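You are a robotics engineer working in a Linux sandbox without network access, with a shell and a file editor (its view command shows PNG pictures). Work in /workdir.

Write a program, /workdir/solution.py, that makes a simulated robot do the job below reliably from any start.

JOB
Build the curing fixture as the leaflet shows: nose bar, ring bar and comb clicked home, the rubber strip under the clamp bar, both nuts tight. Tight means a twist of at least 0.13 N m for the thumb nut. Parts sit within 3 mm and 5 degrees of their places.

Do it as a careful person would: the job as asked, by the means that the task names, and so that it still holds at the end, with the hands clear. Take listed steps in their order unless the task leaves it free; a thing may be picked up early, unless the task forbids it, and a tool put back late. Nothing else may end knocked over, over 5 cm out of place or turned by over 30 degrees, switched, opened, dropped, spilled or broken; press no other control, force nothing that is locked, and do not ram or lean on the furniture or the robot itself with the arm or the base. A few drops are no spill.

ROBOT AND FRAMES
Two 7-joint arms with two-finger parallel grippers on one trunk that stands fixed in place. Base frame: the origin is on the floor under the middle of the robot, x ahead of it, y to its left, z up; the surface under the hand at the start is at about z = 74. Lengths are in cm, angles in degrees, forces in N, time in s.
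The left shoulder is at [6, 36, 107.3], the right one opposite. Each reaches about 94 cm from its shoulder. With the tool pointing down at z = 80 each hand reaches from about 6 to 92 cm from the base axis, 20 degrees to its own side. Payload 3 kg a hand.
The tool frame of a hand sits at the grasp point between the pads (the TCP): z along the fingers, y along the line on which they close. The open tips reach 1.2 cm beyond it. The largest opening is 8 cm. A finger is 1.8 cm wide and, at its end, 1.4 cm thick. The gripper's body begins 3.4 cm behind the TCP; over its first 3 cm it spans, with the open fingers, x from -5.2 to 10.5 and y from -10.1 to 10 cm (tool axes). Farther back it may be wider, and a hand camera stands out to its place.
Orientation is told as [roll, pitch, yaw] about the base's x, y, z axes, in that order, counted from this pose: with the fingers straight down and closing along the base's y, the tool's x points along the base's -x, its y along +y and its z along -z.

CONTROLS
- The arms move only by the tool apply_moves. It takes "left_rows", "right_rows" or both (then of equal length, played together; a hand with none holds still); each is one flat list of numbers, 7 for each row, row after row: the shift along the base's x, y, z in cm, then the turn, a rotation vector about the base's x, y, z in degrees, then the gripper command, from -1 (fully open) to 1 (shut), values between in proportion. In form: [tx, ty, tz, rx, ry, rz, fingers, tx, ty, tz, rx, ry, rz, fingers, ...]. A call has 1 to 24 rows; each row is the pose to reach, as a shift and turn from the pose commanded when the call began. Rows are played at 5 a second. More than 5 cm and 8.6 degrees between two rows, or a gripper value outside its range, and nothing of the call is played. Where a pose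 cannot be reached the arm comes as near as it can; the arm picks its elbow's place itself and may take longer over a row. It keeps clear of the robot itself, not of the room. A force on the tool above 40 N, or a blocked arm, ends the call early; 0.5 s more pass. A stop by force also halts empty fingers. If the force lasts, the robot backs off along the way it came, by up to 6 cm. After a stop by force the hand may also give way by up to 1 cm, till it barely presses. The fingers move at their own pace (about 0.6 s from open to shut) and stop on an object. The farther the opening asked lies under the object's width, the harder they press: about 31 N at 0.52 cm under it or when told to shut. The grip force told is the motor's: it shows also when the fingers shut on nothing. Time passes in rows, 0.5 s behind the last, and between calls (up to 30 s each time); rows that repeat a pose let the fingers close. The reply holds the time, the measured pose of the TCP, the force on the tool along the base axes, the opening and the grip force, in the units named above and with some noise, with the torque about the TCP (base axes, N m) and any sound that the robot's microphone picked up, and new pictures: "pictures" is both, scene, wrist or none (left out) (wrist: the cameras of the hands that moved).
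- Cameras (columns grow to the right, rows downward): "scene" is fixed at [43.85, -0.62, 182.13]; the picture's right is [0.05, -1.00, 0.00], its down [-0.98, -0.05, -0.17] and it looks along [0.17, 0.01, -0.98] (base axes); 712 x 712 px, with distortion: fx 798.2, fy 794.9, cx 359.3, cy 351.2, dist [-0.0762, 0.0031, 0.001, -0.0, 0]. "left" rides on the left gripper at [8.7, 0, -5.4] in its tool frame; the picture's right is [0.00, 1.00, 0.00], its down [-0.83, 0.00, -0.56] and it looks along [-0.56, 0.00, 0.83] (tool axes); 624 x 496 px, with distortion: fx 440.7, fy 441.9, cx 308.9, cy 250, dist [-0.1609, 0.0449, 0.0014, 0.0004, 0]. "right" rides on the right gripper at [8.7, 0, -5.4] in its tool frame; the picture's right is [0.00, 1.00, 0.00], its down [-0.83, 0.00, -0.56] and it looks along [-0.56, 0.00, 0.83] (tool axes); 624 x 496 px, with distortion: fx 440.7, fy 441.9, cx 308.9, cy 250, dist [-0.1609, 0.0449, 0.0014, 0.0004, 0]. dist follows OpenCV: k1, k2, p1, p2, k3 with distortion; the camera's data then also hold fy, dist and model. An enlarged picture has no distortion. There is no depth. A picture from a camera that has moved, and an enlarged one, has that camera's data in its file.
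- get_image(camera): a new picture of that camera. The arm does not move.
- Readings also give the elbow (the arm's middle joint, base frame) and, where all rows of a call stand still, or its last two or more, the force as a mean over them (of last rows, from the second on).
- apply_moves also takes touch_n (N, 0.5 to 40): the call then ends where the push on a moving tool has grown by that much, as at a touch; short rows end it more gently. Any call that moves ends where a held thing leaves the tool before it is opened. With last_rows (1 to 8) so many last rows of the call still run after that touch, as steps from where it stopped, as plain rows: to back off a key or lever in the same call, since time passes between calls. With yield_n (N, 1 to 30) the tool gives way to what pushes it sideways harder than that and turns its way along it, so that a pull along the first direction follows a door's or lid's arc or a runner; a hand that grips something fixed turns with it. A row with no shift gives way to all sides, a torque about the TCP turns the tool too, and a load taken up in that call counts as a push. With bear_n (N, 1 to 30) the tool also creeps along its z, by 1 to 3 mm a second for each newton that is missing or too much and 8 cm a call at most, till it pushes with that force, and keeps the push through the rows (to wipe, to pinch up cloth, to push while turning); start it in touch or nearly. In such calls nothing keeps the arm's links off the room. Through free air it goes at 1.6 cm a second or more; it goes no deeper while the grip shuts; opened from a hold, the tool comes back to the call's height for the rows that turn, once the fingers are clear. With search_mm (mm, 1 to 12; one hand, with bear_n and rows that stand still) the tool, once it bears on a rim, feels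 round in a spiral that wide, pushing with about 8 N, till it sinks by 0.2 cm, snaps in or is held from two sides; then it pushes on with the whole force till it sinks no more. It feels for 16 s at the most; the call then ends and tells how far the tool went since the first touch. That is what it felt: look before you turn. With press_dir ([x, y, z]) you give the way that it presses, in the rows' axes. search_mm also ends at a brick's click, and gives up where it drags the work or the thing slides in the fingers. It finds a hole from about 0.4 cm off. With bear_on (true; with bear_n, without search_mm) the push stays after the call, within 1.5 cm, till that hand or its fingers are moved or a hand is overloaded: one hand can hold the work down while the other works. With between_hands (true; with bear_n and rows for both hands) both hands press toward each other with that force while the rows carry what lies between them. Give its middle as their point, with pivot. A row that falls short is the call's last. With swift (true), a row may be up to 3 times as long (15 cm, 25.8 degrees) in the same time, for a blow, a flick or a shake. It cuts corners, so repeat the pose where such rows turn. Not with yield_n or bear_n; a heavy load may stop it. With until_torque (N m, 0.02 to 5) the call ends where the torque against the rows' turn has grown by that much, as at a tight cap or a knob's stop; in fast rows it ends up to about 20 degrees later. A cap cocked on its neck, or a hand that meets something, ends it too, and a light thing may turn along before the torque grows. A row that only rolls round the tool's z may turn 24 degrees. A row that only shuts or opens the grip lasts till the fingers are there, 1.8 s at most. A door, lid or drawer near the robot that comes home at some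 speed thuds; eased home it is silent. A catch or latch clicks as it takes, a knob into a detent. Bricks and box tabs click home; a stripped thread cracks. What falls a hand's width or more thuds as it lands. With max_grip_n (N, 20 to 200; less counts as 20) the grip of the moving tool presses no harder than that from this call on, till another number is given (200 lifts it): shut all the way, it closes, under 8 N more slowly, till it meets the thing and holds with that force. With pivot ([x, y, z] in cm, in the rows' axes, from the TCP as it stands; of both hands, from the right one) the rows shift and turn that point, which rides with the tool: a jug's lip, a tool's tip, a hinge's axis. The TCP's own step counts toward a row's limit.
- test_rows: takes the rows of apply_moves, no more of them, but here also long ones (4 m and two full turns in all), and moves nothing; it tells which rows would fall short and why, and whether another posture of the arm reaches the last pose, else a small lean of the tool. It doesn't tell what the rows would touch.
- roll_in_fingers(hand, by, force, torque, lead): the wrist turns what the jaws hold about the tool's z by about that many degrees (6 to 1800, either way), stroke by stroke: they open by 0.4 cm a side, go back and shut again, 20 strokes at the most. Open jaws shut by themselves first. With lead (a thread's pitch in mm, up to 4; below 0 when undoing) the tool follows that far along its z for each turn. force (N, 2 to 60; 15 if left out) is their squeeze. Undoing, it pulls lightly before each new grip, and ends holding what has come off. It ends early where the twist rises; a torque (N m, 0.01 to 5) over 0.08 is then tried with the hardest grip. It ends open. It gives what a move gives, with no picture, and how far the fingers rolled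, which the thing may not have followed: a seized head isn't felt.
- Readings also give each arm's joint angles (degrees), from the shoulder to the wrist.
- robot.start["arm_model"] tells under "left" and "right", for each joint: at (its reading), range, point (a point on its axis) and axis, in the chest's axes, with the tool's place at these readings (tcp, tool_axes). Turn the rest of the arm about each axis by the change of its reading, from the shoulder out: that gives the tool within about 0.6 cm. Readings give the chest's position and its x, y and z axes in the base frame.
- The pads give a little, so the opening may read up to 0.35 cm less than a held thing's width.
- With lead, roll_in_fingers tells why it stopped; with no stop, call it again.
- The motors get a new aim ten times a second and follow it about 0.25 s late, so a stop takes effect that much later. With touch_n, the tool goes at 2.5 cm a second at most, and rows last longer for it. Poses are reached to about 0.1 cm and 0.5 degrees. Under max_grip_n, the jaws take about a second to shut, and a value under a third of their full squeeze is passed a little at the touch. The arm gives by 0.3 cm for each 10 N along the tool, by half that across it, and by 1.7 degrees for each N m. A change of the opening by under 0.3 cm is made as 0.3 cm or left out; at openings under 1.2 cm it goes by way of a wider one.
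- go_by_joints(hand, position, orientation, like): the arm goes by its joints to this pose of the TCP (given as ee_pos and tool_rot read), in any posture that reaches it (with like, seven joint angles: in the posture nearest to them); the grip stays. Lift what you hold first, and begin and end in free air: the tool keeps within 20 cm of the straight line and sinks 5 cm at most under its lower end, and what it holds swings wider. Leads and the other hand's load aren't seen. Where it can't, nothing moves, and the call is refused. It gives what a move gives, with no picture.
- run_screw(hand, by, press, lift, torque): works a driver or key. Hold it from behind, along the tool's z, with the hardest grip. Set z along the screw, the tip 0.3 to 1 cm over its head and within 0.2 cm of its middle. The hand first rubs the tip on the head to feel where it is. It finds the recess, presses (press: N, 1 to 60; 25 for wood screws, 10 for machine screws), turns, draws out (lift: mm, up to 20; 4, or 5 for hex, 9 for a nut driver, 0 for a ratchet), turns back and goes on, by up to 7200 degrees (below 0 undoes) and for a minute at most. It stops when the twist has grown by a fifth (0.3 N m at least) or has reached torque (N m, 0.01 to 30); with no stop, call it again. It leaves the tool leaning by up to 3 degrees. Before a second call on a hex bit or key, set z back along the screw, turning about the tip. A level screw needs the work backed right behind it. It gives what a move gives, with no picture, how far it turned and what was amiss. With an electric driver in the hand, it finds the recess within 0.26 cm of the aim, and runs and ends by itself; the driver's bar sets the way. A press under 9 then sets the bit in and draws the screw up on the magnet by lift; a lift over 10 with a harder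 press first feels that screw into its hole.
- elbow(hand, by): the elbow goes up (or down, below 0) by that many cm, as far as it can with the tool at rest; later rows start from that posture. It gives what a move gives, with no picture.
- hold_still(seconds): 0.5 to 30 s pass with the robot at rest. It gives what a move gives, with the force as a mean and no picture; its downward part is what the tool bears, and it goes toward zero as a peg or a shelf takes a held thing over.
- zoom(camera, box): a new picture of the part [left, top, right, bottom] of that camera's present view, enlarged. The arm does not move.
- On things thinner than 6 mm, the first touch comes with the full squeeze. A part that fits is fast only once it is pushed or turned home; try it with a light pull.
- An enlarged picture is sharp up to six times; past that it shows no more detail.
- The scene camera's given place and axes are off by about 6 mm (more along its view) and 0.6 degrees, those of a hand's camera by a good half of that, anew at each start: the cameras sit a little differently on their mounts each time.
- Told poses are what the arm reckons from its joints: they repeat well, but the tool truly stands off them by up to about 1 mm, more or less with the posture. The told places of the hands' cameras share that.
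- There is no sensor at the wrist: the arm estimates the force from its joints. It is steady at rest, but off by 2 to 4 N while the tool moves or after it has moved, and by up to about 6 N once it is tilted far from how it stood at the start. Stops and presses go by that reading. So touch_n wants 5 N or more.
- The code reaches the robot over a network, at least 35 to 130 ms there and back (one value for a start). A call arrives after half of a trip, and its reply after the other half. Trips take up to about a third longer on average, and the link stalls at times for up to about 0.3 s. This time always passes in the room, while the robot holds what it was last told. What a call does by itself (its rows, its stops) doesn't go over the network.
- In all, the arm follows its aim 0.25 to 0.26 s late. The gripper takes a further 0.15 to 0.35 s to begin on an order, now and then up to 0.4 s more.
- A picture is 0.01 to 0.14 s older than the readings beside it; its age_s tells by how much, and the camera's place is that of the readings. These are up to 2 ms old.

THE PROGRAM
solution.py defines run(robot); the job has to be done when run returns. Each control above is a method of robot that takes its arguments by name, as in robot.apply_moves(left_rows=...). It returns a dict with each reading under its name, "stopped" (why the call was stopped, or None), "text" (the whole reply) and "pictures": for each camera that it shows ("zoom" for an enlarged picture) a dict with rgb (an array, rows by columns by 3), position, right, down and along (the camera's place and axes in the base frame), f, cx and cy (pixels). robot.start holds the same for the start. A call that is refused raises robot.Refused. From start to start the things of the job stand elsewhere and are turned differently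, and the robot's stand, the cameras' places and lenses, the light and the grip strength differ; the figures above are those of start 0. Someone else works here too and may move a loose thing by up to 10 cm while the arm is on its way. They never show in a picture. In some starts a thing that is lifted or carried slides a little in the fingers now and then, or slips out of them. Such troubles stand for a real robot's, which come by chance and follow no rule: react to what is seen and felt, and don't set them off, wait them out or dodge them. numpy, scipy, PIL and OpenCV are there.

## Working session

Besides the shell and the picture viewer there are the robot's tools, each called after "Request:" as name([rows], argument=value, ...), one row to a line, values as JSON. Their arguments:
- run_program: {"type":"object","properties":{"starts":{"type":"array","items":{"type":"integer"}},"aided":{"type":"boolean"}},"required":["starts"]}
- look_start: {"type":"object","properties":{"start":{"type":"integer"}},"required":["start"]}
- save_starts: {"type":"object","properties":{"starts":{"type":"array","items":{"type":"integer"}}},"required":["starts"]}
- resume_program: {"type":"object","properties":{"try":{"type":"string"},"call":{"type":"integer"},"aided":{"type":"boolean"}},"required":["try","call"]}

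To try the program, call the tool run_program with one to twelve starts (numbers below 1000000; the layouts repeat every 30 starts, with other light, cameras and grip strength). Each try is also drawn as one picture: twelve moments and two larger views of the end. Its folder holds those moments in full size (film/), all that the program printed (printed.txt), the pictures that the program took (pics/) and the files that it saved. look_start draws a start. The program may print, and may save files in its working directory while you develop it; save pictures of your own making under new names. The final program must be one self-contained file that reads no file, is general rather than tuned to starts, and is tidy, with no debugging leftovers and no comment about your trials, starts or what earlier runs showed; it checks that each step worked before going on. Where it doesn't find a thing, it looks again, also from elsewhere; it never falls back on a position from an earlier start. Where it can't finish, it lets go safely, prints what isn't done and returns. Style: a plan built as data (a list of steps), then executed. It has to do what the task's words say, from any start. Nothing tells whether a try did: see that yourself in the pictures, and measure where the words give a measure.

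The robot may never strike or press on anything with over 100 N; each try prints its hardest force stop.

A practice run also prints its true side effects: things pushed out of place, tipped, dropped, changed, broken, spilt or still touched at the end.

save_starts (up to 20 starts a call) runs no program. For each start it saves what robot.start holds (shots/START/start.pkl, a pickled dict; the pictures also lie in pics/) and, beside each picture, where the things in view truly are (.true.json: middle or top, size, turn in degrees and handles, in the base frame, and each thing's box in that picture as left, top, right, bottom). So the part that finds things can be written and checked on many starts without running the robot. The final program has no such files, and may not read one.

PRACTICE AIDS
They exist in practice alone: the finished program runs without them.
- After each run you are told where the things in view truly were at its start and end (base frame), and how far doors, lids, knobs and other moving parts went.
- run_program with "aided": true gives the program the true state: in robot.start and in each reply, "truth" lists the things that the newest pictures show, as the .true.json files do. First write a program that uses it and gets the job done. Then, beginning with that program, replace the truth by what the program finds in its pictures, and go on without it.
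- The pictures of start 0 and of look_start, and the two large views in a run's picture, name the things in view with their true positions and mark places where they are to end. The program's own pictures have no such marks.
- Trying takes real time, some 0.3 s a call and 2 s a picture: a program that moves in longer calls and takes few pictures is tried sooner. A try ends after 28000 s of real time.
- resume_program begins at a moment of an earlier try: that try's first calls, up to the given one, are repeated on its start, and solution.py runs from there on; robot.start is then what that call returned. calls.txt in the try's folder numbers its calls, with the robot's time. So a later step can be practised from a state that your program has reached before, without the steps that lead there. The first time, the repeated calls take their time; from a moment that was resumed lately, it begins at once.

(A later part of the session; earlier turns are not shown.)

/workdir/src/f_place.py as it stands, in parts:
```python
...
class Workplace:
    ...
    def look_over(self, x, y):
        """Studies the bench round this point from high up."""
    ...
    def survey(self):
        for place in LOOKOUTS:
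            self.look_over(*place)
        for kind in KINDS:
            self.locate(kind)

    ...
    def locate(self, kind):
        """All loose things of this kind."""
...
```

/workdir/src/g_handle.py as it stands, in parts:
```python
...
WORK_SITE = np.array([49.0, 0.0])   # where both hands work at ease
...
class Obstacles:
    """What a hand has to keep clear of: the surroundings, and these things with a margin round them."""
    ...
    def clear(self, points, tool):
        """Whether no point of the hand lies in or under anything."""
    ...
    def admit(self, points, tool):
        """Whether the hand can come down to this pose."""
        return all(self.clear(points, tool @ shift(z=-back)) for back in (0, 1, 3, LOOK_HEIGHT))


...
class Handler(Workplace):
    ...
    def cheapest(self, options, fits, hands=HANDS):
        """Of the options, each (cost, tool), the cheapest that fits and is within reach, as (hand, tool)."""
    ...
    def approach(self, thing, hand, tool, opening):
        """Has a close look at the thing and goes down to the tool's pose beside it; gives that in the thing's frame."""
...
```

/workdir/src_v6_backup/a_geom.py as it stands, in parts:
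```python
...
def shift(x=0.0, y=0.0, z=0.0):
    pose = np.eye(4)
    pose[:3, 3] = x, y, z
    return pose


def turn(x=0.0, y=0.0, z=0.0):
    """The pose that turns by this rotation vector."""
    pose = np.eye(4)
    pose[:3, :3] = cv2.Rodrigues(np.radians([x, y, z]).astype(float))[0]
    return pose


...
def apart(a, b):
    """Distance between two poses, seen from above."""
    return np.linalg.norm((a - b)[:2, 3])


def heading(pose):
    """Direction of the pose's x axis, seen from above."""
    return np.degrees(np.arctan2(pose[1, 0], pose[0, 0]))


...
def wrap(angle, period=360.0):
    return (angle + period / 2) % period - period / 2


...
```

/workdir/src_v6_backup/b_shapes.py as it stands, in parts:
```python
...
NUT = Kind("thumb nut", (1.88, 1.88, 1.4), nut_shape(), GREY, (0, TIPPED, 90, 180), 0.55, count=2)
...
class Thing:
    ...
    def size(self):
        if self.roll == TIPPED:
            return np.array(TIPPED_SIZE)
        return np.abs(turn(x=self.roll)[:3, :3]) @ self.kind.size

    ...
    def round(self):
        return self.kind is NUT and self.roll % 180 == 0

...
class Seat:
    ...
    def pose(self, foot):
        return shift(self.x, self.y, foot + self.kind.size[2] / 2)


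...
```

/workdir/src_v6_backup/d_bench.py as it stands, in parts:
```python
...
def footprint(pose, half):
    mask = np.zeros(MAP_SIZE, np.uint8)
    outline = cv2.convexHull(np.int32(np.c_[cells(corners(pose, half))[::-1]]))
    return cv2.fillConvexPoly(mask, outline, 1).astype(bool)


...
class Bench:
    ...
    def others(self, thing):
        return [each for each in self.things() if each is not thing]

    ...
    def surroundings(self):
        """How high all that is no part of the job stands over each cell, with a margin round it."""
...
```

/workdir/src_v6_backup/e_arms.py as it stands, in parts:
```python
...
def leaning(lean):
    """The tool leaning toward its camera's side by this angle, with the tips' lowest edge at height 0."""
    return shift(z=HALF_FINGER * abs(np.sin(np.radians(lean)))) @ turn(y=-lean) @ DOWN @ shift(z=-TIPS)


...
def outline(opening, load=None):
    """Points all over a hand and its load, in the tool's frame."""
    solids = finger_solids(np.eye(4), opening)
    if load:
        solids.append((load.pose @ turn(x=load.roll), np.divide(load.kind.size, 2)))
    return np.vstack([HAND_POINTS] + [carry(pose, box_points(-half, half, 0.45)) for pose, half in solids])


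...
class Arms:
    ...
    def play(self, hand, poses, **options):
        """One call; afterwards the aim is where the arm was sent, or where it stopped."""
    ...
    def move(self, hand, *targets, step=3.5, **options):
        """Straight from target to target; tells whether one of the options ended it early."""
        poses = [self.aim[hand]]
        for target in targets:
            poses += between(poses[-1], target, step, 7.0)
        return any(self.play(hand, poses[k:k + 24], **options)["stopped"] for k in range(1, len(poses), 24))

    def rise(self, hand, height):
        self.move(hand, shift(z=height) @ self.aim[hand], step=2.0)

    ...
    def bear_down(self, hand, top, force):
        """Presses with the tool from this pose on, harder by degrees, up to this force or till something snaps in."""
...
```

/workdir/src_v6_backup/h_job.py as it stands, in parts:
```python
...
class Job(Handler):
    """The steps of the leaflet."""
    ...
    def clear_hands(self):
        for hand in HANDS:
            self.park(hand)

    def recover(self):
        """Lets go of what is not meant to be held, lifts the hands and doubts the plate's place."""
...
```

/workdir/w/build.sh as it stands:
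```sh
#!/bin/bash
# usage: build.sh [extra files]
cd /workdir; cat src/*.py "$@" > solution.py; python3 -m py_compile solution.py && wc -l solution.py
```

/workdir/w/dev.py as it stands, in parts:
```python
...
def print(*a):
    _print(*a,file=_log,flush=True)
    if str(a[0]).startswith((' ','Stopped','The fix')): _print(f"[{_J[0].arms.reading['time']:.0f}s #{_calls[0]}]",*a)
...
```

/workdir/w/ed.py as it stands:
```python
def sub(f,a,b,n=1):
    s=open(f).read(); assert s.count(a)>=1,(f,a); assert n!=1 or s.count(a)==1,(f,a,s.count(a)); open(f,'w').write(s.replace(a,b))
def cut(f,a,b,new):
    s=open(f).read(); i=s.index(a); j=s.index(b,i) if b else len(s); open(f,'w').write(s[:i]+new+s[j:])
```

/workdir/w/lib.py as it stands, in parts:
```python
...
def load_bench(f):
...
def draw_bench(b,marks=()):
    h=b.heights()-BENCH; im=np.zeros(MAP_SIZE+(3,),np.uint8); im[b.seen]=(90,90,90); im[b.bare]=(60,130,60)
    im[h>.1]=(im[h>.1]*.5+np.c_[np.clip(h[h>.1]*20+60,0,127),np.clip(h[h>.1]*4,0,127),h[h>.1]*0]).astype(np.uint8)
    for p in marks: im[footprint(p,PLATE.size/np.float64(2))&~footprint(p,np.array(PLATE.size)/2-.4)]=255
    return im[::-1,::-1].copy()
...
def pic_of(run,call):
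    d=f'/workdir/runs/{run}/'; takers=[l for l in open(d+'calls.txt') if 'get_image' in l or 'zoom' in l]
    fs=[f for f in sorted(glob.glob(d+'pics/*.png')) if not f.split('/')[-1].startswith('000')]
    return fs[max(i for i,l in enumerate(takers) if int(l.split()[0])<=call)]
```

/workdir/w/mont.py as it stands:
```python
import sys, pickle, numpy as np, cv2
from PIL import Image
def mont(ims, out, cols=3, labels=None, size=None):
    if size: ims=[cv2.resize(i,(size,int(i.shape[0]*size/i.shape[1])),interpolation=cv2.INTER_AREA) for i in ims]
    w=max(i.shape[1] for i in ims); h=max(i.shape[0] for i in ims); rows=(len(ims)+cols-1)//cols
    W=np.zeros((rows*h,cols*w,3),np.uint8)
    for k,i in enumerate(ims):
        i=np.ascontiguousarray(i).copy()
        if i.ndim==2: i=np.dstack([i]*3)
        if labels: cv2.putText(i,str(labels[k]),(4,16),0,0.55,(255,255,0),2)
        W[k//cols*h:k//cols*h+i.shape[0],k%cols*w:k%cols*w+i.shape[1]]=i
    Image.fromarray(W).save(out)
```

```bash
cd /workdir/w; cat moved_mc.py; OMP_NUM_THREADS=1 python3 -c "
from lib import *
r='057_start315'
ims=[cv2.imread(pic_of(r,c)) for c in (92,96,105)]
b,d=load_bench('/workdir/runs/'+r+'/state0187.pkl')
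m=draw_bench(b)
ims=[cv2.resize(i,(624,496)) for i in ims]+[cv2.resize(m,(624,397))]
ims[3]=np.vstack([ims[3],np.zeros((99,624,3),np.uint8)])
cv2.imwrite('v.png',np.vstack([np.hstack(ims[:2]),np.hstack(ims[2:])]))
print([pic_of(r,c) for c in (92,96,105)])
"
```

```text
from lib import *
# usage: moved_mc.py SEED N RUNPREFIX...   moves one part 5-10 cm, and sees whether the planner gets at it
R=np.random.default_rng(int(sys.argv[1])); N=int(sys.argv[2]); bad=tot=0; done=set()
for r in sys.argv[3:]:
    for d in sorted(glob.glob(f'/workdir/runs/{r}*')):
        fs=sorted(glob.glob(d+'/state*.pkl'))
        if not fs: continue
        import re
        n=int(re.findall(r'\d+',d.split('/')[-1])[-1])%30
        if n in done: continue
        done.add(n)
        b,_=load_bench(fs[0]); J=Handler.__new__(Handler); J.bench=b; J.failed=[]
        if not b.plate: continue
        t=time.time(); out=[]
        S=b.surroundings(); b.surroundings=lambda S=S:S
        far=sorted(b.parts,key=lambda p:-min(np.linalg.norm(p.pose[:2,3]-shoulder(h)[:2]) for h in HANDS))
        for p in far[:N]:
            saved=[(x,x.pose.copy()) for x in b.things()]; J.failed=[]
            for _ in range(60):
                a=R.uniform(-90,90); L=R.uniform(5,10)
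                q=shift(L*np.cos(np.radians(a)),L*np.sin(np.radians(a)))@p.pose@turn(z=R.normal(0,10)); m=footprint(q,p.size/2)
                if not (m&((stacked(S,b.others(p),.3)>BENCH+.1)|b.unsafe())).any(): p.pose=q; break
            else: continue
            tot+=1; start=p.pose[:2,3].copy(); rr=min(np.linalg.norm(p.pose[:2,3]-shoulder(h)[:2]) for h in HANDS); k=0
            for k in range(6):
                if J.choose_grip(p,b.others(p)): out.append(f'{p.kind.name[:5]}@{rr:.0f}:{k}'); break
                try: u=J.choose_push(p)
                except Trouble: out.append(f'{p.kind.name}:NONE!!! {start} r{rr:.0f} h{heading(p.pose):.0f}'); bad+=1; break
                u.thing.pose=u.end; J.failed.append(u.tool)
            else: out.append('LOOP!!!'); bad+=1
            for x,q in saved: x.pose=q
        print(d.split('/')[-1],out,f'{time.time()-t:.0f}s',flush=True)
print(bad,'of',tot)
['/workdir/runs/057_start315/pics/116_zoom.png', '/workdir/runs/057_start315/pics/122_zoom.png', '/workdir/runs/057_start315/pics/122_zoom.png']
```

View /workdir/w/v.png

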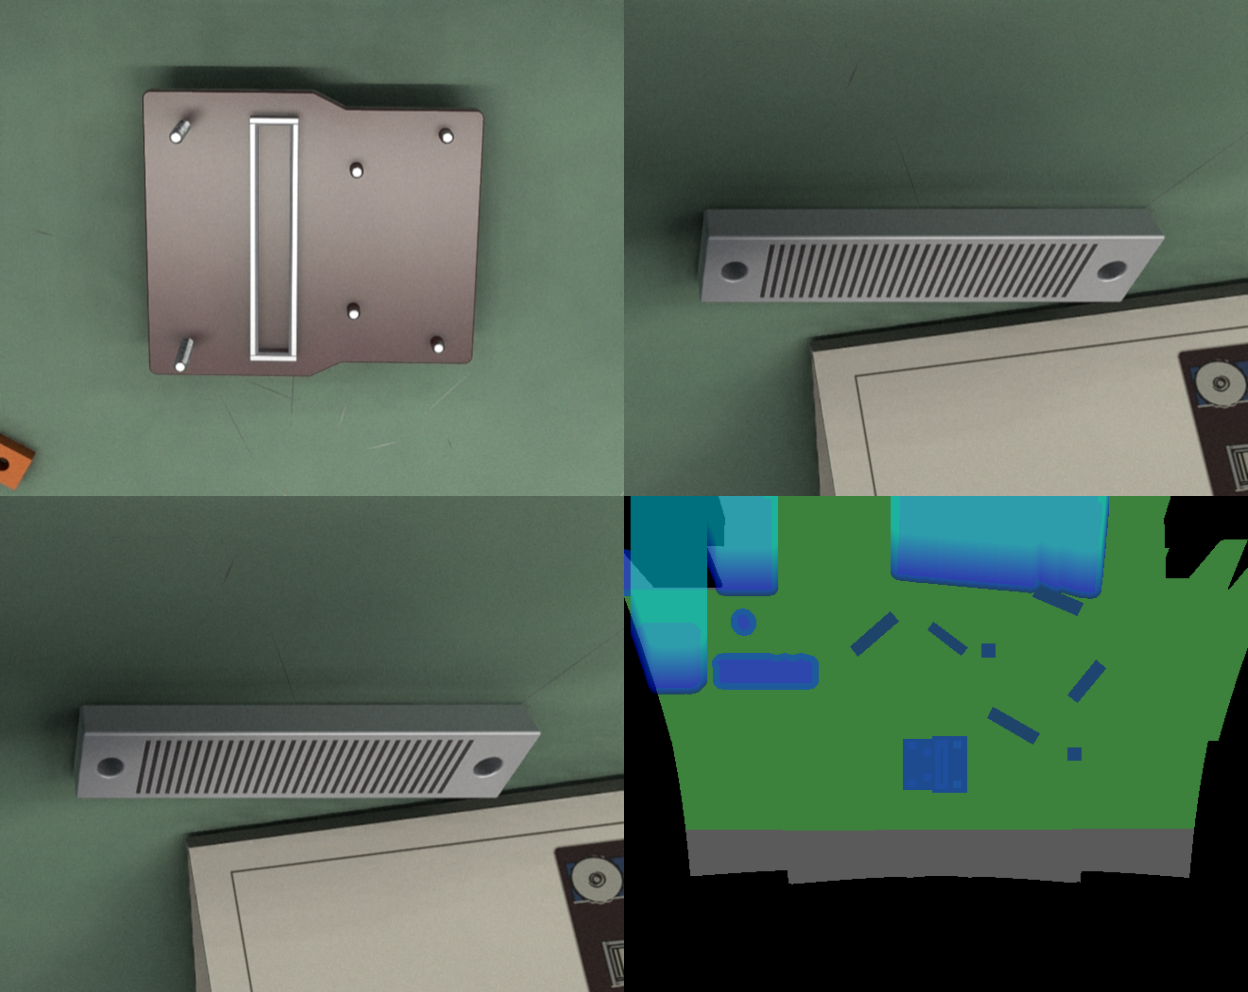

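```bash
cd /workdir/runs/057_start315; ls pics | tr '\n' ' '; cat printed.txt | tail -40 | cut -c1-250; sed -n 94,108p calls.txt | cut -c1-200; python3 -c "
import cv2,numpy as np
a=cv2.imread('o004_nose.jpg'); print(a.shape); cv2.imwrite('/workdir/w/v.png',a)"
```

```text
000_left.json 000_left.png 000_right.json 000_right.png 000_scene.json 000_scene.png 003_left.json 003_left.png 006_left.json 006_left.png 007_zoom.json 007_zoom.png 008_zoom.json 008_zoom.png 010_left.json 010_left.png 011_zoom.json 011_zoom.png 013_zoom.json 013_zoom.png 017_right.json 017_right.png 018_zoom.json 018_zoom.png 019_zoom.json 019_zoom.png 022_right.json 022_right.png 023_zoom.json 023_zoom.png 024_zoom.json 024_zoom.png 027_right.json 027_right.png 028_zoom.json 028_zoom.png 032_right.json 032_right.png 034_zoom.json 034_zoom.png 043_right.json 043_right.png 053_zoom.json 053_zoom.png 062_right.json 062_right.png 075_zoom.json 075_zoom.png 077_zoom.json 077_zoom.png 080_zoom.json 080_zoom.png 084_zoom.json 084_zoom.png 091_zoom.json 091_zoom.png 093_zoom.json 093_zoom.png 096_zoom.json 096_zoom.png 099_zoom.json 099_zoom.png 103_zoom.json 103_zoom.png 115_right.json 115_right.png 116_zoom.json 116_zoom.png 118_right.json 118_right.png 119_zoom.json 119_zoom.png 122_zoom.json 122_zoom.png 133_right.json 133_right.png 134_zoom.json 134_zoom.png 138_left.json 138_left.png 139_zoom.json 139_zoom.png 143_right.json 143_right.png 144_zoom.json 144_zoom.png 147_left.json 147_left.png 148_zoom.json 148_zoom.png 152_right.json 152_right.png 153_zoom.json 153_zoom.png 157_left.json 157_left.png 158_zoom.json 158_zoom.png 161_right.json 161_right.png 162_zoom.json 162_zoom.png 166_left.json 166_left.png 167_zoom.json 167_zoom.png 170_right.json 170_right.png 171_zoom.json 171_zoom.png 175_left.json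 175_left.png 176_zoom.json 176_zoom.png 179_right.json 179_right.png 180_zoom.json 180_zoom.png 184_left.json 184_left.png 185_zoom.json 185_zoom.png 188_right.json 188_right.png 189_zoom.json 189_zoom.png 193_left.json 193_left.png 194_zoom.json 194_zoom.png 197_right.json 197_right.png 198_zoom.json 198_zoom.png 202_left.json 202_left.png 203_zoom.json 203_zoom.png 206_right.json 206_right.png 207_zoom.json 207_zoom.png 211_left.json 211_left.png 212_zoom.json 212_zoom.png 215_right.json 215_right.png 216_zoom.json 216_zoom.png 220_left.json 220_left.png 221_zoom.json 221_zoom.png 224_right.json 224_right.png 225_zoom.json 225_zoom.png [151s #85]   the right hand shut to 0.0 cm on a part of 2.0 cm
[168s #94]  push nose bar ('nose bar', array([-0.72,  5.96]), 'right', '(83.08,-31.15,74.45 h71.9)', '(82.35,-25.20,74.45 h71.9)')
[194s #107]  push nose bar None
[194s #107]   the fingers do not get at the nose bar
[213s #115]  push nose bar None
[213s #115]   the fingers do not get at the nose bar
[233s #123]  push nose bar None
[233s #123]   the fingers do not get at the nose bar
[254s #131]  push nose bar None
[254s #131]   the fingers do not get at the nose bar
[276s #139]  push nose bar None
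[276s #139]   the fingers do not get at the nose bar
[295s #147]  push nose bar None
[295s #147]   the fingers do not get at the nose bar
[313s #155]  push nose bar None
[313s #155]   the fingers do not get at the nose bar
[332s #163]  push nose bar None
[332s #163]   the fingers do not get at the nose bar
[352s #171]  push nose bar None
[352s #171]   the fingers do not get at the nose bar
[372s #179]  push nose bar None
[372s #179]   the fingers do not get at the nose bar
[391s #187]  push nose bar None
[391s #187]   the fingers do not get at the nose bar
[397s #188] Stopped: the fingers do not get at the nose bar. Not done: lay the nose bar on its pins; click the nose bar home; lay the ring bar on its pins; click the ring bar home; stand the comb in its pocket; click the comb home; lay the rubber str
94 168.5 s zoom
95 178.6 s apply_moves
96 178.7 s zoom
97 180.4 s apply_moves
98 182.2 s apply_moves
99 183.0 s apply_moves
100 183.8 s apply_moves
101 184.6 s apply_moves
102 188.0 s apply_moves
103 188.8 s apply_moves
104 190.0 s apply_moves
105 193.7 s apply_moves
106 193.8 s get_image
107 194.2 s zoom
108 201.5 s apply_moves
(497, 624, 3)
```

View /workdir/runs/057_start315/film.png

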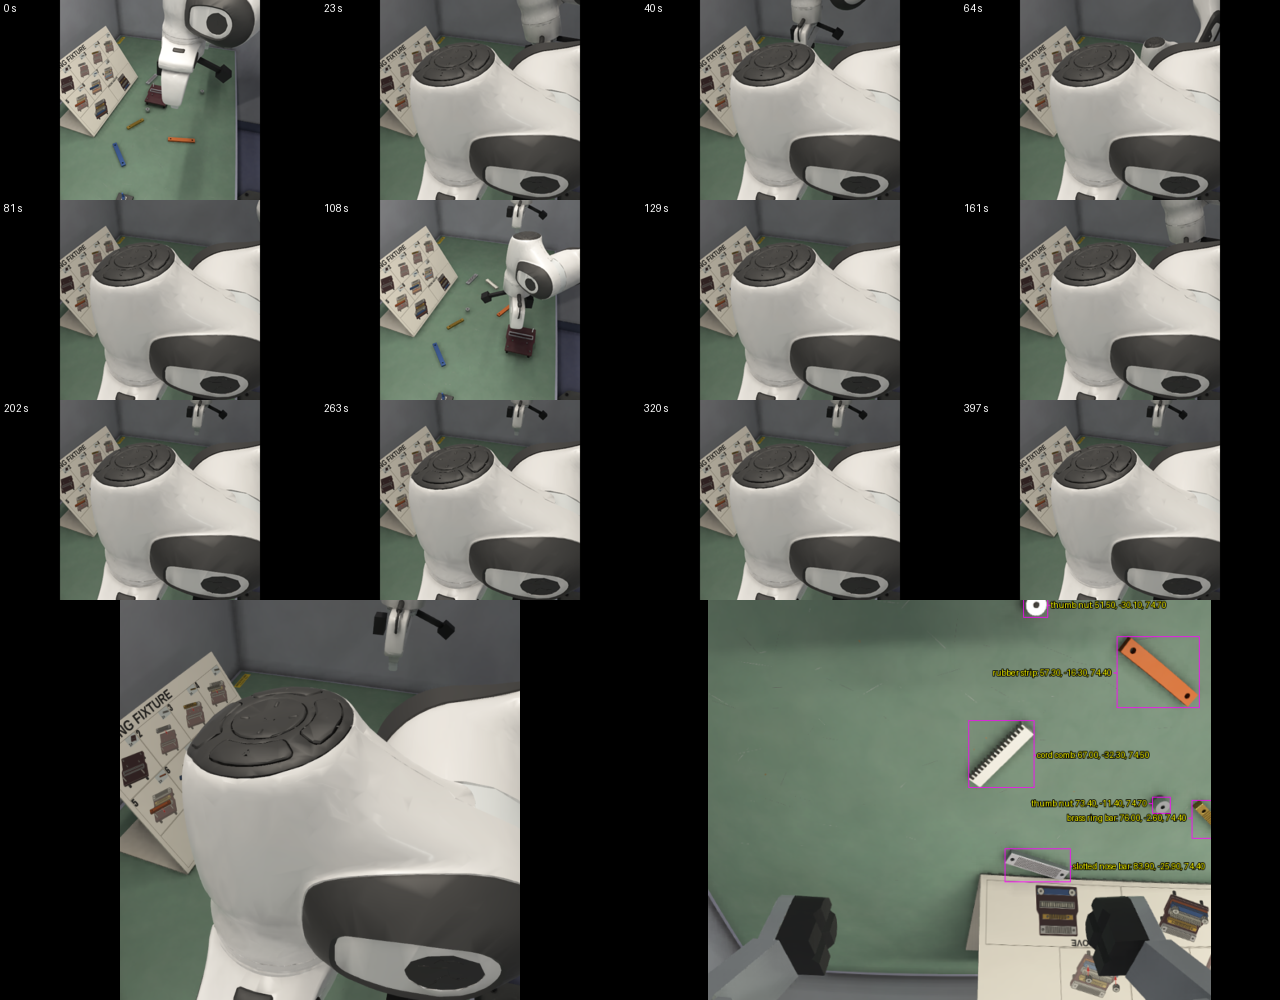

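View /workdir/w/v.png

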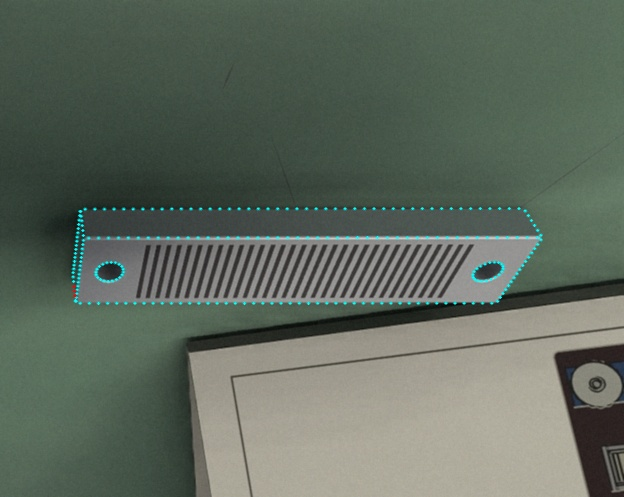

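```bash
cd /workdir/w; cat resume_t.py; echo ------; cat resume_fresh.py; echo -----; cat chaos.py; echo ----; cat balk.py
```

```text
# ---- development only: resume
_J0=Job.__init__
def _resume(self,robot):
    _J0(self,robot); d=pickle.load(open(STATE,'rb')); b,a=self.bench,self.arms; n=MAP_SIZE[0]*MAP_SIZE[1]
    b.seen=np.unpackbits(d['seen'])[:n].reshape(MAP_SIZE).astype(bool); b.bare=np.unpackbits(d['bare'])[:n].reshape(MAP_SIZE).astype(bool); b.own_tint=d['own']
    b.mounted+=[SEATS[k] for k in d['mounted']]; K={k.name:k for k in KINDS}
    for name,pose,roll,sure in d['things']:
        t=Thing(K[name],pose,roll,sure=sure,mounted=b.mounted if name=='plate' else [])
        if name=='plate': b.plate=t
        else: b.parts.append(t)
    a.mount,a.asked,a.latched,a.aim,self.site=d['mount'],d['asked'],d['latched'],d['aim'],d['site']; _calls[0]=d['calls']
    robot.start['pictures']=d['pics']
Job.__init__=_resume
------

# ---- development only: resume with no knowledge, and stop when the plate stands
_J1=Job.__init__
def _fresh(self,robot):
    robot.start['pictures']={h:robot.get_image(camera=h)['pictures'][h] for h in HANDS}
    _J1(self,robot)
Job.__init__=_fresh
-----

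# ---- development only: lets loads fall on purpose
_rng=[None]; _drops={}; _travel=Workplace.travel
def _chaos(self,hand,goal,alone=True):
    a=self.arms; l=a.load[hand]
    if _rng[0] is None: _rng[0]=np.random.default_rng(int(a.robot.start['left_ee_pos'][0]*100)+SEED)
    R=_rng[0]
    if l and l.kind is not PLATE and self.bench.plate and apart(goal,self.bench.plate.pose)<9 and goal[2,3]<86 and _drops.get(l.kind,0)<l.kind.count and R.random()<CHANCE:
        _drops[l.kind]=_drops.get(l.kind,0)+1
        poses=self.route(hand,goal); back=R.choice([0,0,1,2,4,6])*R.uniform(.7,1.3)
        way=unit((poses[0]-goal)[:3,3]*[1,1,0])
        g=goal if back==0 else shift(*way*back)@poses[-1]
        _travel(self,hand,g,alone); print(' CHAOS drops',l.kind.name,'back',round(back,1),xyh(inverse(self.bench.plate.pose)@g))
        a.load[hand]=None; a.set_fingers(hand,a.opening(hand)+0.6); a.load[hand]=l; a.set_fingers(hand,0)
    _travel(self,hand,goal,alone)
Workplace.travel=_chaos
SEED,CHANCE=1,1.0
ATTEMPTS=9
_call0=Arms.call
class _Late(BaseException): pass
def _guard(self,control,**k):
    if self.reading['time']-_t0[0]>1500: raise _Late()
    return _call0(self,control,**k)
Arms.call=_guard; _t0=[0]; _co=Job.carry_out
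def _co2(self,action,arguments):
    _t0[0]=self.arms.reading['time']; return _co(self,action,arguments)
Job.carry_out=_co2
_run=run
def run(robot):
    try: _run(robot)
    except _Late: print(' LATE')
----

# ---- development only: a trouble with a load in the hand
_lower0=Job.lower; _balked=set()
def _balk(self,hand,goal,mouth):
    k=self.arms.load[hand].kind; n=int(self.arms.robot.start['left_ee_pos'][0]*100)
    if k not in _balked and k is KINDS[1+n%6]:
        _balked.add(k); raise Trouble(f'BALK {k.name} {hand}')
    return _lower0(self,hand,goal,mouth)
Job.lower=_balk
```

```bash
cd /workdir; cat > w/drag_t.py <<'E'

def run(robot):
    job=Job(robot); job.survey(); arms=job.arms
    for k,thing in enumerate(list(job.bench.parts)):
        for trial,(force,lean) in enumerate(((8,0),(12,24))):
            room=job.bench.room(job.bench.others(thing))[0]
            ways=[4*turn(z=a)[:3,0] for a in range(0,360,30)]
            way=max(ways,key=lambda w:min(room[footprint(shift(*w)@thing.pose,thing.size/2)].min(),4)-0.1*apart(shift(*w)@thing.pose,shift(*WORK_SITE)))
            top=thing.pose@shift(z=thing.size[2]/2)
            ob=Obstacles(job.bench.surroundings(),job.bench.others(thing),.35); pts=outline(0.0)
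            ch=job.cheapest([(0,top@turn(z=yaw)@leaning(lean)) for yaw in range(0,360,15)],lambda t:ob.admit(pts,t) and ob.clear(pts,shift(*way)@t))
            if not ch: print(' none',thing.kind.name); continue
            hand,tool=ch
            try:
                grip=job.approach(thing,hand,shift(z=1.2)@tool,0.0)
                before=thing.pose.copy()
                arms.bear_down(hand,shift(z=-1.2)@thing.pose@grip,force); f0=arms.reading[hand+'_force']
                st=arms.move(hand,shift(*way)@arms.aim[hand],step=0.5,touch_n=20); f1=arms.reading[hand+'_force']
                arms.rise(hand,8); arms.asked[hand]=8.0; arms.rise(hand,1)
                job.look_over(*thing.pose[:2,3])
                thing=min(job.locate(thing.kind),key=lambda t:apart(t.pose,before))
                print(' drag',thing.kind.name,thing.roll,force,lean,'way',way[:2],'went',(thing.pose-before)[:2,3],round(wrap(heading(thing.pose)-heading(before),180)),f0,f1,st)
            except Trouble as e: print(' ',e); job.recover()
    job.clear_hands()
E
w/build.sh w/dev.py w/drag_t.py
```

```text
2240 solution.py
```

Request:
run_program(starts=[315,301])

```text
start 315: the program ran to its end; ended at 429 s after 280 calls; force stops 2, the hardest at 40 N; side effects: none; picture: runs/058_start315/film.png
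truly, at the start (base frame, cm): fixture plate middle [70.7, -20.7, 76.6], turned -2.0 degrees; rubber strip middle [56.1, 0.6, 74.4], turned 10.0 degrees; clamp bar middle [77.0, 12.8, 74.4], turned 131.0 degrees; slotted nose bar middle [77.8, -33.8, 74.4], turned 74.0 degrees; brass ring bar middle [76.0, -2.6, 74.4], turned -127.0 degrees; cord comb middle [67.0, -32.3, 74.5], turned -40.0 degrees; thumb nut middle [73.4, -11.4, 74.7], turned -162.0 degrees; thumb nut middle [51.5, -30.1, 74.7], turned -165.0 degrees; blue connector middle [69.0, 28.0, 77.2], turned -90.0 degrees; beige connector middle [69.0, 31.2, 77.2], turned -90.0 degrees; blue connector middle [69.0, 34.4, 77.2], turned -90.0 degrees; teal connector middle [69.0, 37.6, 77.2], turned -90.0 degrees; connector rack middle [69.0, 36.0, 74.8], turned -90.0 degrees; beige connector middle [69.0, 40.8, 77.2], turned -90.0 degrees
truly, at the end (base frame, cm): fixture plate middle [70.7, -20.7, 76.6], turned -2.0 degrees; rubber strip middle [54.1, 0.2, 74.4], turned 11.0 degrees; clamp bar middle [72.1, 10.2, 74.4], turned 150.0 degrees; slotted nose bar middle [75.3, -39.2, 74.4], turned 73.0 degrees; brass ring bar middle [78.4, 0.6, 74.4], turned -127.0 degrees; cord comb middle [65.7, -32.0, 74.5], turned -40.0 degrees; thumb nut middle [69.7, -9.3, 74.9], turned -152.0 degrees; thumb nut middle [50.8, -26.2, 74.7], turned -166.0 degrees; teal connector middle [69.0, 37.6, 77.2], turned -90.0 degrees; blue connector middle [69.0, 34.4, 77.2], turned -90.0 degrees; beige connector middle [69.0, 31.2, 77.2], turned -90.0 degrees; blue connector middle [69.0, 28.0, 77.2], turned -90.0 degrees; connector rack middle [69.0, 36.0, 74.8], turned -90.0 degrees; holder knob middle [78.5, 40.0, 75.4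], turned -90.0 degrees
[66s #44]  drag clamp bar 0 8 0 way [-3.46 -2.  ] went [-2.43 -1.58] 1 [-3.3, 3.6, 8.5] [1.9, 0.3, 5.9] False
[91s #63]  drag clamp bar 0 12 24 way [-3.46 -2.  ] went [-2.61 -1.26] 18 [-7.6, 3.3, 14.0] [5.5, 4.2, 9.0] False
[120s #81]  drag thumb nut 0 8 0 way [-3.46  2.  ] went [-2.62  2.12] -60 [-3.8, -1.7, 9.3] [1.3, 0.6, 9.1] False
[156s #102]  drag thumb nut 52 12 24 way [-3.46  2.  ] went [-0.98  0.39] -64 [-4.5, 3.4, 12.1] [-0.2, 0.6, -0.8] False
[178s #119]  drag ring bar 0 8 0 way [3.46 2.  ] went [0.42 0.4 ] 0 [-4.7, -3.9, 9.3] [1.6, -0.5, 1.3] True
[211s #140]  drag ring bar 0 12 24 way [2.   3.46] went [2.   3.08] 0 [-6.4, 3.4, 12.1] [-3.4, -1.9, 9.4] False
[234s #156]  drag thumb nut 0 8 0 way [0. 4.] went [0.03 0.43] -15 [-3.0, 0.1, 9.9] [0.3, 0.4, 0.9] True
[270s #176]  drag thumb nut 0 12 24 way [0. 4.] went [-0.88  4.16] -90 [4.0, -3.0, 12.1] [-0.9, -2.6, 9.1] False
[296s #193]  drag rubber strip 0 8 0 way [-4.  0.] went [-1.23 -0.34] 0 [-6.1, 4.0, 11.6] [6.6, 4.0, 7.2] False
[324s #210]  drag rubber strip 0 12 24 way [-4.  0.] went [-1.03 -0.36] 0 [-5.4, 4.3, 12.3] [5.3, 1.8, 7.7] False
[349s #227]  drag comb -90 8 0 way [-4.  0.] went [-1.02  0.39] 0 [-1.8, 0.1, 9.5] [0.8, -0.7, -0.4] False
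[376s #245]  drag comb -90 12 24 way [-4.  0.] went [-0.08  0.58] 0 [-3.9, 0.1, 13.5] [1.4, -1.2, 0.3] False
[400s #262]  drag nose bar 0 8 0 way [-2.   -3.46] went [-1.06 -2.04] -1 [-3.2, -0.6, 8.3] [0.2, 1.3, 7.7] False
[424s #279]  drag nose bar 0 12 24 way [-2.   -3.46] went [-1.49 -2.89] -1 [-3.9, 0.8, 12.3] [0.1, 1.2, 11.1] False

start 301: the program ran to its end; ended at 439 s after 271 calls; force stops 3, the hardest at 40 N; side effects: none; picture: runs/058_start301/film.png
truly, at the start (base frame, cm): fixture plate middle [50.5, -3.4, 76.6], turned -170.0 degrees; rubber strip middle [55.1, 11.7, 74.4], turned -110.0 degrees; clamp bar middle [62.2, 30.2, 74.4], turned -60.0 degrees; slotted nose bar middle [40.4, -17.4, 74.4], turned 145.0 degrees; brass ring bar middle [66.8, 21.8, 74.4], turned -177.0 degrees; cord comb middle [57.5, -23.4, 74.5], turned -135.0 degrees; thumb nut middle [64.2, 4.0, 74.7], turned -137.0 degrees; thumb nut middle [62.4, -0.4, 74.7], turned 53.0 degrees; blue connector middle [59.0, 43.0, 77.2], turned -90.0 degrees; beige connector middle [59.0, 46.2, 77.2], turned -90.0 degrees; blue connector middle [59.0, 49.4, 77.2], turned -90.0 degrees; teal connector middle [59.0, 52.6, 77.2], turned -90.0 degrees; connector rack middle [59.0, 51.0, 74.8], turned -90.0 degrees; beige connector middle [59.0, 55.8, 77.2], turned -90.0 degrees; teal connector middle [59.0, 59.0, 77.2], turned -90.0 degrees; holder knob middle [68.5, 55.0, 75.4], turned -90.0 degrees
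truly, at the end (base frame, cm): fixture plate middle [50.5, -3.4, 76.6], turned -170.0 degrees; rubber strip middle [52.4, 12.8, 74.4], turned -110.0 degrees; clamp bar middle [57.1, 30.1, 74.4], turned -55.0 degrees; slotted nose bar middle [38.6, -11.0, 74.4], turned 144.0 degrees; brass ring bar middle [64.4, 18.3, 74.4], turned -168.0 degrees; cord comb middle [57.5, -23.4, 74.5], turned -135.0 degrees; thumb nut middle [62.1, 5.7, 74.7], turned -165.0 degrees; thumb nut middle [62.3, -2.3, 74.9], turned -12.0 degrees; connector rack middle [59.0, 51.0, 74.8], turned -90.0 degrees
[64s #41]  drag rubber strip 90 8 0 way [-3.46  2.  ] went [-1.77  0.05] -1 [-5.5, 2.2, 8.7] [0.5, 0.7, -1.1] False
[92s #59]  drag rubber strip 0 12 24 way [-4.  0.] went [-1.66 -0.18] 0 [-5.2, 0.2, 14.6] [-0.1, 1.5, -0.2] False
[114s #76]  drag clamp bar 0 8 0 way [-4.  0.] went [-3.09 -0.38] 5 [-4.7, 4.0, 9.4] [5.7, 0.4, 6.6] False
[140s #95]  drag clamp bar 0 12 24 way [-4.  0.] went [-2.56  0.45] 1 [-4.7, 4.2, 15.2] [-0.9, 1.2, 0.7] True
[165s #114]  drag ring bar 0 8 0 way [-3.46 -2.  ] went [-2.73 -2.27] 0 [-3.8, 0.3, 8.3] [3.6, 3.5, 6.2] False
[189s #133]  drag ring bar 0 12 24 way [-0. -4.] went [-0.04 -2.52] 9 [-4.8, -0.4, 12.8] [-1.8, 0.6, -0.2] True
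[216s #150]  drag thumb nut 52 8 0 way [-0. -4.] went [-0.27 -1.24] -87 [-3.2, -4.3, 10.4] [-0.7, -0.5, -0.4] False
[253s #175]  drag thumb nut 90 12 24 way [-0. -4.] went [-0.12 -1.61] 2 [-4.4, 0.3, 12.5] [-1.8, 1.8, 3.1] True
[281s #191]  drag thumb nut 52 8 0 way [-3.46  2.  ] went [-1.39 -0.56] -85 [-1.3, 4.0, 8.2] [1.1, 1.4, -0.7] False
[312s #214]  drag thumb nut 180 12 24 way [-2.    3.46] went [-1.19  0.84] 82 [-2.3, 0.4, 14.0] [-2.2, -0.4, 1.0] False
[386s #251]  trace nose bar 0.90 0.92 180 (11.66,8.83,-2.23 h-45.3) tilt [ 0.   -0.03] t012
[386s #251]  drag nose bar 180 8 0 way [0. 4.] went [-0.08  2.67] -1 [-3.2, 2.7, 9.2] [-2.3, -1.1, 8.4] False
[432s #270]  drag nose bar 0 12 24 way [-2.    3.46] went [-1.87  3.09] -1 [-1.0, 6.2, 13.8] [1.6, -2.8, 11.5] False
[432s #270]  none comb
[432s #270]  none comb
```

```bash
cd /workdir/runs; grep -h -B2 -A1 "stopped" 058_start315/log.txt 058_start301/log.txt | cut -c1-260
```

```text
  [161s #104] sight ring bar 0 0.79 (75.82,-2.59,74.45 h52.8) moved [-0.01 -0.1  -0.16] o005
  [171s #113] bear_down right 8 9.3 [-0.   -0.05 -0.04] [20.8, 67.9, 8.2, 56.7, -9.3, 56.0, -8.3] 55
  [173s #114] apply_moves right {'touch_n': 20} pos [76.77, -2.02, 76.15] F [1.6, -0.5, 1.3] w 0.0   stopped in row 4 (right hand): the force on the tool passed its limit at 40 N (the reading
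  [176s #116] look_over 76 -3
--
  [216s #142] sight thumb nut 0 0.77 (51.30,-30.16,74.70 h60.0) moved [-0.6  -0.37  0.  ] o007
  [227s #150] bear_down right 8 9.9 [-0.    0.08 -0.05] [4.2, 23.7, 2.4, 143.4, -4.7, 12.9, -48.9] 13
  [228s #151] apply_moves right {'touch_n': 20} pos [51.28, -29.87, 76.64] F [0.3, 0.4, 0.9] w 0.99   stopped in row 3 (right hand): the force on the tool passed its limit at 40 N (the reading
  [231s #153] look_over 51 -30
--
  [120s #78] sight clamp bar 0 1.00 (59.14,29.62,74.40 h124.6) moved [-0.75 -0.07 -0.03] o004
  [130s #88] bear_down left 12 15.2 [ 0.03  0.01 -0.02] [50.6, 40.2, -36.3, 127.3, -3.4, 22.4, 103.4] 22
  [132s #89] apply_moves left {'touch_n': 20} pos [56.22, 28.99, 76.28] F [-0.9, 1.2, 0.7] w 0.0   stopped in row 8 (left hand): the force on the tool passed its limit at 40 N (the readings
  [135s #91] look_over 59 30
--
  [170s #116] sight ring bar 0 0.98 (63.91,20.79,74.45 h3.0) moved [0.24 0.73 0.05] o006
  [181s #127] bear_down left 12 12.8 [0.08 0.05 0.21] [10.5, 37.5, 3.7, 117.0, 56.8, 22.0, -111.4] 9
  [183s #128] apply_moves left {'touch_n': 20} pos [63.97, 19.51, 76.1] F [-1.8, 0.6, -0.2] w 0.0   stopped in row 7 (left hand): the force on the tool passed its limit at 40 N (the readings
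  [185s #130] look_over 64 21
--
  [226s #153] sight thumb nut 52 0.77 (62.23,-0.92,74.91 h-13.9) moved [-0.16  0.9  -1.78] o008
  [242s #168] bear_down left 12 12.5 [0.16 0.02 0.44] [27.5, 44.5, 4.7, 103.2, 43.8, 25.4, -97.2] 17
  [243s #169] apply_moves left {'touch_n': 20} pos [62.28, -0.76, 76.58] F [-1.8, 1.8, 3.1] w 0.0   stopped in row 3 (left hand): the force on the tool passed its limit at 40 N (the readings
  [246s #171] look_over 62 -1
```

```bash
cd /workdir; python3 - <<'E'
import sys; sys.path.insert(0,'w')
from ed import *
f='w/drag_t.py'
sub(f,"enumerate(list(job.bench.parts)):","enumerate([p for p in job.bench.parts if p.kind is not NUT]):")
sub(f,"((8,0),(12,24))","((6,24),(10,0),(14,24))")
sub(f,"""arms.bear_down(hand,shift(z=-1.2)@thing.pose@grip,force); f0""","""arms.move(hand,shift(z=-1.1)@thing.pose@grip,step=.5); arms.play(hand,[arms.aim[hand]]*6,bear_n=force,press_dir=[0,0,-1]); f0""")
sub(f,"step=0.5,touch_n=20)","step=0.3,bear_n=force,press_dir=[0,0,-1])")
E
w/build.sh w/dev.py w/drag_t.py
```

```text
2240 solution.py
```

Request:
run_program(starts=[315,301])

```text
start 315: the program ran to its end; ended at 408 s after 239 calls; force stops 1, the hardest at 40 N; side effects: none; picture: runs/059_start315/film.png
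truly, at the start (base frame, cm): fixture plate middle [70.7, -20.7, 76.6], turned -2.0 degrees; rubber strip middle [56.1, 0.6, 74.4], turned 10.0 degrees; clamp bar middle [77.0, 12.8, 74.4], turned 131.0 degrees; slotted nose bar middle [77.8, -33.8, 74.4], turned 74.0 degrees; brass ring bar middle [76.0, -2.6, 74.4], turned -127.0 degrees; cord comb middle [67.0, -32.3, 74.5], turned -40.0 degrees; thumb nut middle [73.4, -11.4, 74.7], turned -162.0 degrees; thumb nut middle [51.5, -30.1, 74.7], turned -165.0 degrees; blue connector middle [69.0, 28.0, 77.2], turned -90.0 degrees; beige connector middle [69.0, 31.2, 77.2], turned -90.0 degrees; blue connector middle [69.0, 34.4, 77.2], turned -90.0 degrees; teal connector middle [69.0, 37.6, 77.2], turned -90.0 degrees; connector rack middle [69.0, 36.0, 74.8], turned -90.0 degrees; beige connector middle [69.0, 40.8, 77.2], turned -90.0 degrees
truly, at the end (base frame, cm): fixture plate middle [70.7, -20.7, 76.6], turned -2.0 degrees; rubber strip middle [53.0, 0.1, 74.4], turned 11.0 degrees; clamp bar middle [69.1, 8.0, 74.4], turned 129.0 degrees; slotted nose bar middle [72.1, -38.6, 74.4], turned 69.0 degrees; brass ring bar middle [75.6, -3.0, 74.4], turned -128.0 degrees; cord comb middle [62.4, -30.8, 74.5], turned -40.0 degrees; thumb nut middle [73.4, -11.4, 74.7], turned -162.0 degrees; thumb nut middle [51.5, -30.1, 74.7], turned -165.0 degrees; teal connector middle [69.0, 37.6, 77.2], turned -90.0 degrees; blue connector middle [69.0, 34.4, 77.2], turned -90.0 degrees; beige connector middle [69.0, 31.2, 77.2], turned -90.0 degrees; blue connector middle [69.0, 28.0, 77.2], turned -90.0 degrees; connector rack middle [69.0, 36.0, 74.8], turned -90.0 degrees; holder knob middle [78.5, 40.0,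 75.4], turned -90.0 degrees
[65s #42]  drag clamp bar 0 6 24 way [-3.46 -2.  ] went [-2.34 -1.38] 5 [-1.7, 2.8, 7.5] [2.5, 3.3, 5.4] False
[89s #58]  drag clamp bar 0 10 0 way [-3.46 -2.  ] went [-3.11 -1.97] -7 [-6.0, 2.5, 9.6] [5.5, 4.4, 11.9] False
[115s #74]  drag clamp bar 0 14 24 way [-3.46 -2.  ] went [-2.82 -1.64] 0 [-6.0, 2.3, 14.2] [4.4, 5.4, 12.0] False
[144s #90]  drag ring bar 0 6 24 way [2.   3.46] went [1.36 2.26] 0 [-2.2, 2.1, 5.7] [-2.0, -1.1, 2.4] False
[144s #90]  none ring bar
[176s #107]  drag ring bar 0 14 24 way [-3.46 -2.  ] went [-1.78 -2.38] 0 [-8.7, 3.0, 15.2] [0.3, 4.6, 9.8] False
[204s #121]  drag rubber strip 0 6 24 way [-4.  0.] went [-1.37 -0.36] 0 [-4.4, 1.7, 6.5] [3.1, 3.2, 4.4] False
[228s #135]  drag rubber strip 0 10 0 way [-4.  0.] went [-1.76 -0.46] 0 [-3.8, 4.2, 10.6] [8.0, 4.4, 9.3] False
[252s #150]  drag rubber strip 0 14 24 way [-4.  0.] went [-0.42 -0.27] 0 [-4.0, 3.7, 14.2] [-1.9, 2.2, 0.8] True
[279s #165]  drag comb -90 6 24 way [-4.  0.] went [-0.    0.35] 0 [-1.0, -0.8, 5.5] [4.9, 0.1, 3.9] False
[305s #180]  drag comb -90 10 0 way [-4.  0.] went [-2.3   0.35] 0 [-3.5, -1.2, 10.0] [6.5, -0.4, 10.6] False
[333s #195]  drag comb -90 14 24 way [-3.46  2.  ] went [-1.59  1.33] 0 [-2.7, -0.1, 15.5] [8.9, -7.8, 15.3] False
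[357s #210]  drag nose bar 0 6 24 way [-2.   -3.46] went [-0.72 -1.11] 0 [-1.7, -1.0, 6.6] [2.3, 1.8, 5.0] False
[381s #225]  drag nose bar 0 10 0 way [-3.46 -2.  ] went [-2.39 -1.41] -1 [-2.9, -1.0, 9.2] [5.7, 2.7, 10.9] False
[403s #238]  drag nose bar 0 14 24 way [-3.46 -2.  ] went [-2.53 -1.64] -4 [-4.5, 0.1, 13.7] [9.3, 3.6, 12.8] False

start 301: the program ran to its end; ended at 363 s after 216 calls; force stops 4, the hardest at 40 N; side effects: none; picture: runs/059_start301/film.png
truly, at the start (base frame, cm): fixture plate middle [50.5, -3.4, 76.6], turned -170.0 degrees; rubber strip middle [55.1, 11.7, 74.4], turned -110.0 degrees; clamp bar middle [62.2, 30.2, 74.4], turned -60.0 degrees; slotted nose bar middle [40.4, -17.4, 74.4], turned 145.0 degrees; brass ring bar middle [66.8, 21.8, 74.4], turned -177.0 degrees; cord comb middle [57.5, -23.4, 74.5], turned -135.0 degrees; thumb nut middle [64.2, 4.0, 74.7], turned -137.0 degrees; thumb nut middle [62.4, -0.4, 74.7], turned 53.0 degrees; blue connector middle [59.0, 43.0, 77.2], turned -90.0 degrees; beige connector middle [59.0, 46.2, 77.2], turned -90.0 degrees; blue connector middle [59.0, 49.4, 77.2], turned -90.0 degrees; teal connector middle [59.0, 52.6, 77.2], turned -90.0 degrees; connector rack middle [59.0, 51.0, 74.8], turned -90.0 degrees; beige connector middle [59.0, 55.8, 77.2], turned -90.0 degrees; teal connector middle [59.0, 59.0, 77.2], turned -90.0 degrees; holder knob middle [68.5, 55.0, 75.4], turned -90.0 degrees
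truly, at the end (base frame, cm): fixture plate middle [50.5, -3.4, 76.6], turned -170.0 degrees; rubber strip middle [50.2, 13.2, 74.8], turned -110.0 degrees; clamp bar middle [57.2, 30.0, 74.4], turned -55.0 degrees; slotted nose bar middle [37.8, -9.9, 74.4], turned 141.0 degrees; brass ring bar middle [63.4, 18.3, 74.4], turned -176.0 degrees; cord comb middle [57.5, -23.4, 74.5], turned -135.0 degrees; thumb nut middle [64.2, 4.0, 74.7], turned -137.0 degrees; thumb nut middle [62.4, -0.4, 74.7], turned 53.0 degrees; blue connector middle [59.0, 43.0, 77.2], turned -90.0 degrees; beige connector middle [59.0, 46.2, 77.2], turned -90.0 degrees; blue connector middle [59.0, 49.4, 77.2], turned -90.0 degrees; teal connector middle [59.0, 52.6, 77.2], turned -90.0 degrees; connector rack middle [59.0, 51.0, 74.8], turned -90.0 degrees; holder knob middle [68.5, 55.0, 75.4], turned -90.0 degrees
[67s #41]  drag rubber strip 90 6 24 way [-3.46  2.  ] went [-2.06 -0.14] -1 [-5.0, -1.7, 7.2] [-0.4, -0.5, -0.4] False
[90s #56]  drag rubber strip 0 10 0 way [-4.  0.] went [-1.72 -0.27] 0 [-4.7, 3.4, 10.2] [2.6, 1.2, 3.3] False
[117s #71]  drag rubber strip 90 14 24 way [-4.  0.] went [-2.62 -0.34] 1 [-6.7, 2.1, 15.7] [0.3, -1.4, -1.8] False
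[139s #84]  drag clamp bar 0 6 24 way [-4.  0.] went [-2.1  0.4] -1 [-0.4, 2.3, 6.3] [-0.2, 1.2, 0.6] False
[159s #97]  drag clamp bar 0 10 0 way [-4.  0.] went [-3.22 -0.3 ] 7 [-2.8, 0.8, 9.3] [1.4, -0.4, 10.9] False
[182s #113]  drag clamp bar 0 14 24 way [-3.46 -2.  ] went [-0.73  0.41] -1 [-4.5, 3.6, 16.1] [-0.3, 1.0, -0.3] True
[206s #127]  drag ring bar 0 6 24 way [-3.46 -2.  ] went [-2.98 -2.38] 0 [-4.9, -2.2, 8.2] [4.7, 2.7, 8.1] False
[228s #142]  drag ring bar 0 10 0 way [-2.   -3.46] went [-0.81 -2.26] 0 [-6.8, 1.3, 10.2] [-1.8, 0.0, -0.7] True
[250s #157]  drag ring bar 0 14 24 way [-2.   -3.46] went [-0.52 -1.06] 0 [-8.0, 0.7, 15.4] [-0.6, 0.1, 1.0] True
[292s #182]  drag nose bar 0 6 24 way [0. 4.] went [0.47 2.79] -3 [-2.3, 1.5, 5.4] [-1.5, 0.7, 7.1] False
[323s #199]  drag nose bar 0 10 0 way [-2.    3.46] went [-0.95  0.39] 0 [-1.9, 4.3, 9.9] [1.4, -0.1, -0.7] True
[357s #215]  drag nose bar 0 14 24 way [-2.    3.46] went [-1.4   3.18] 0 [-3.9, 4.3, 14.1] [4.5, -4.8, 14.7] False
[357s #215]  none comb
[357s #215]  none comb
[357s #215]  none comb
```

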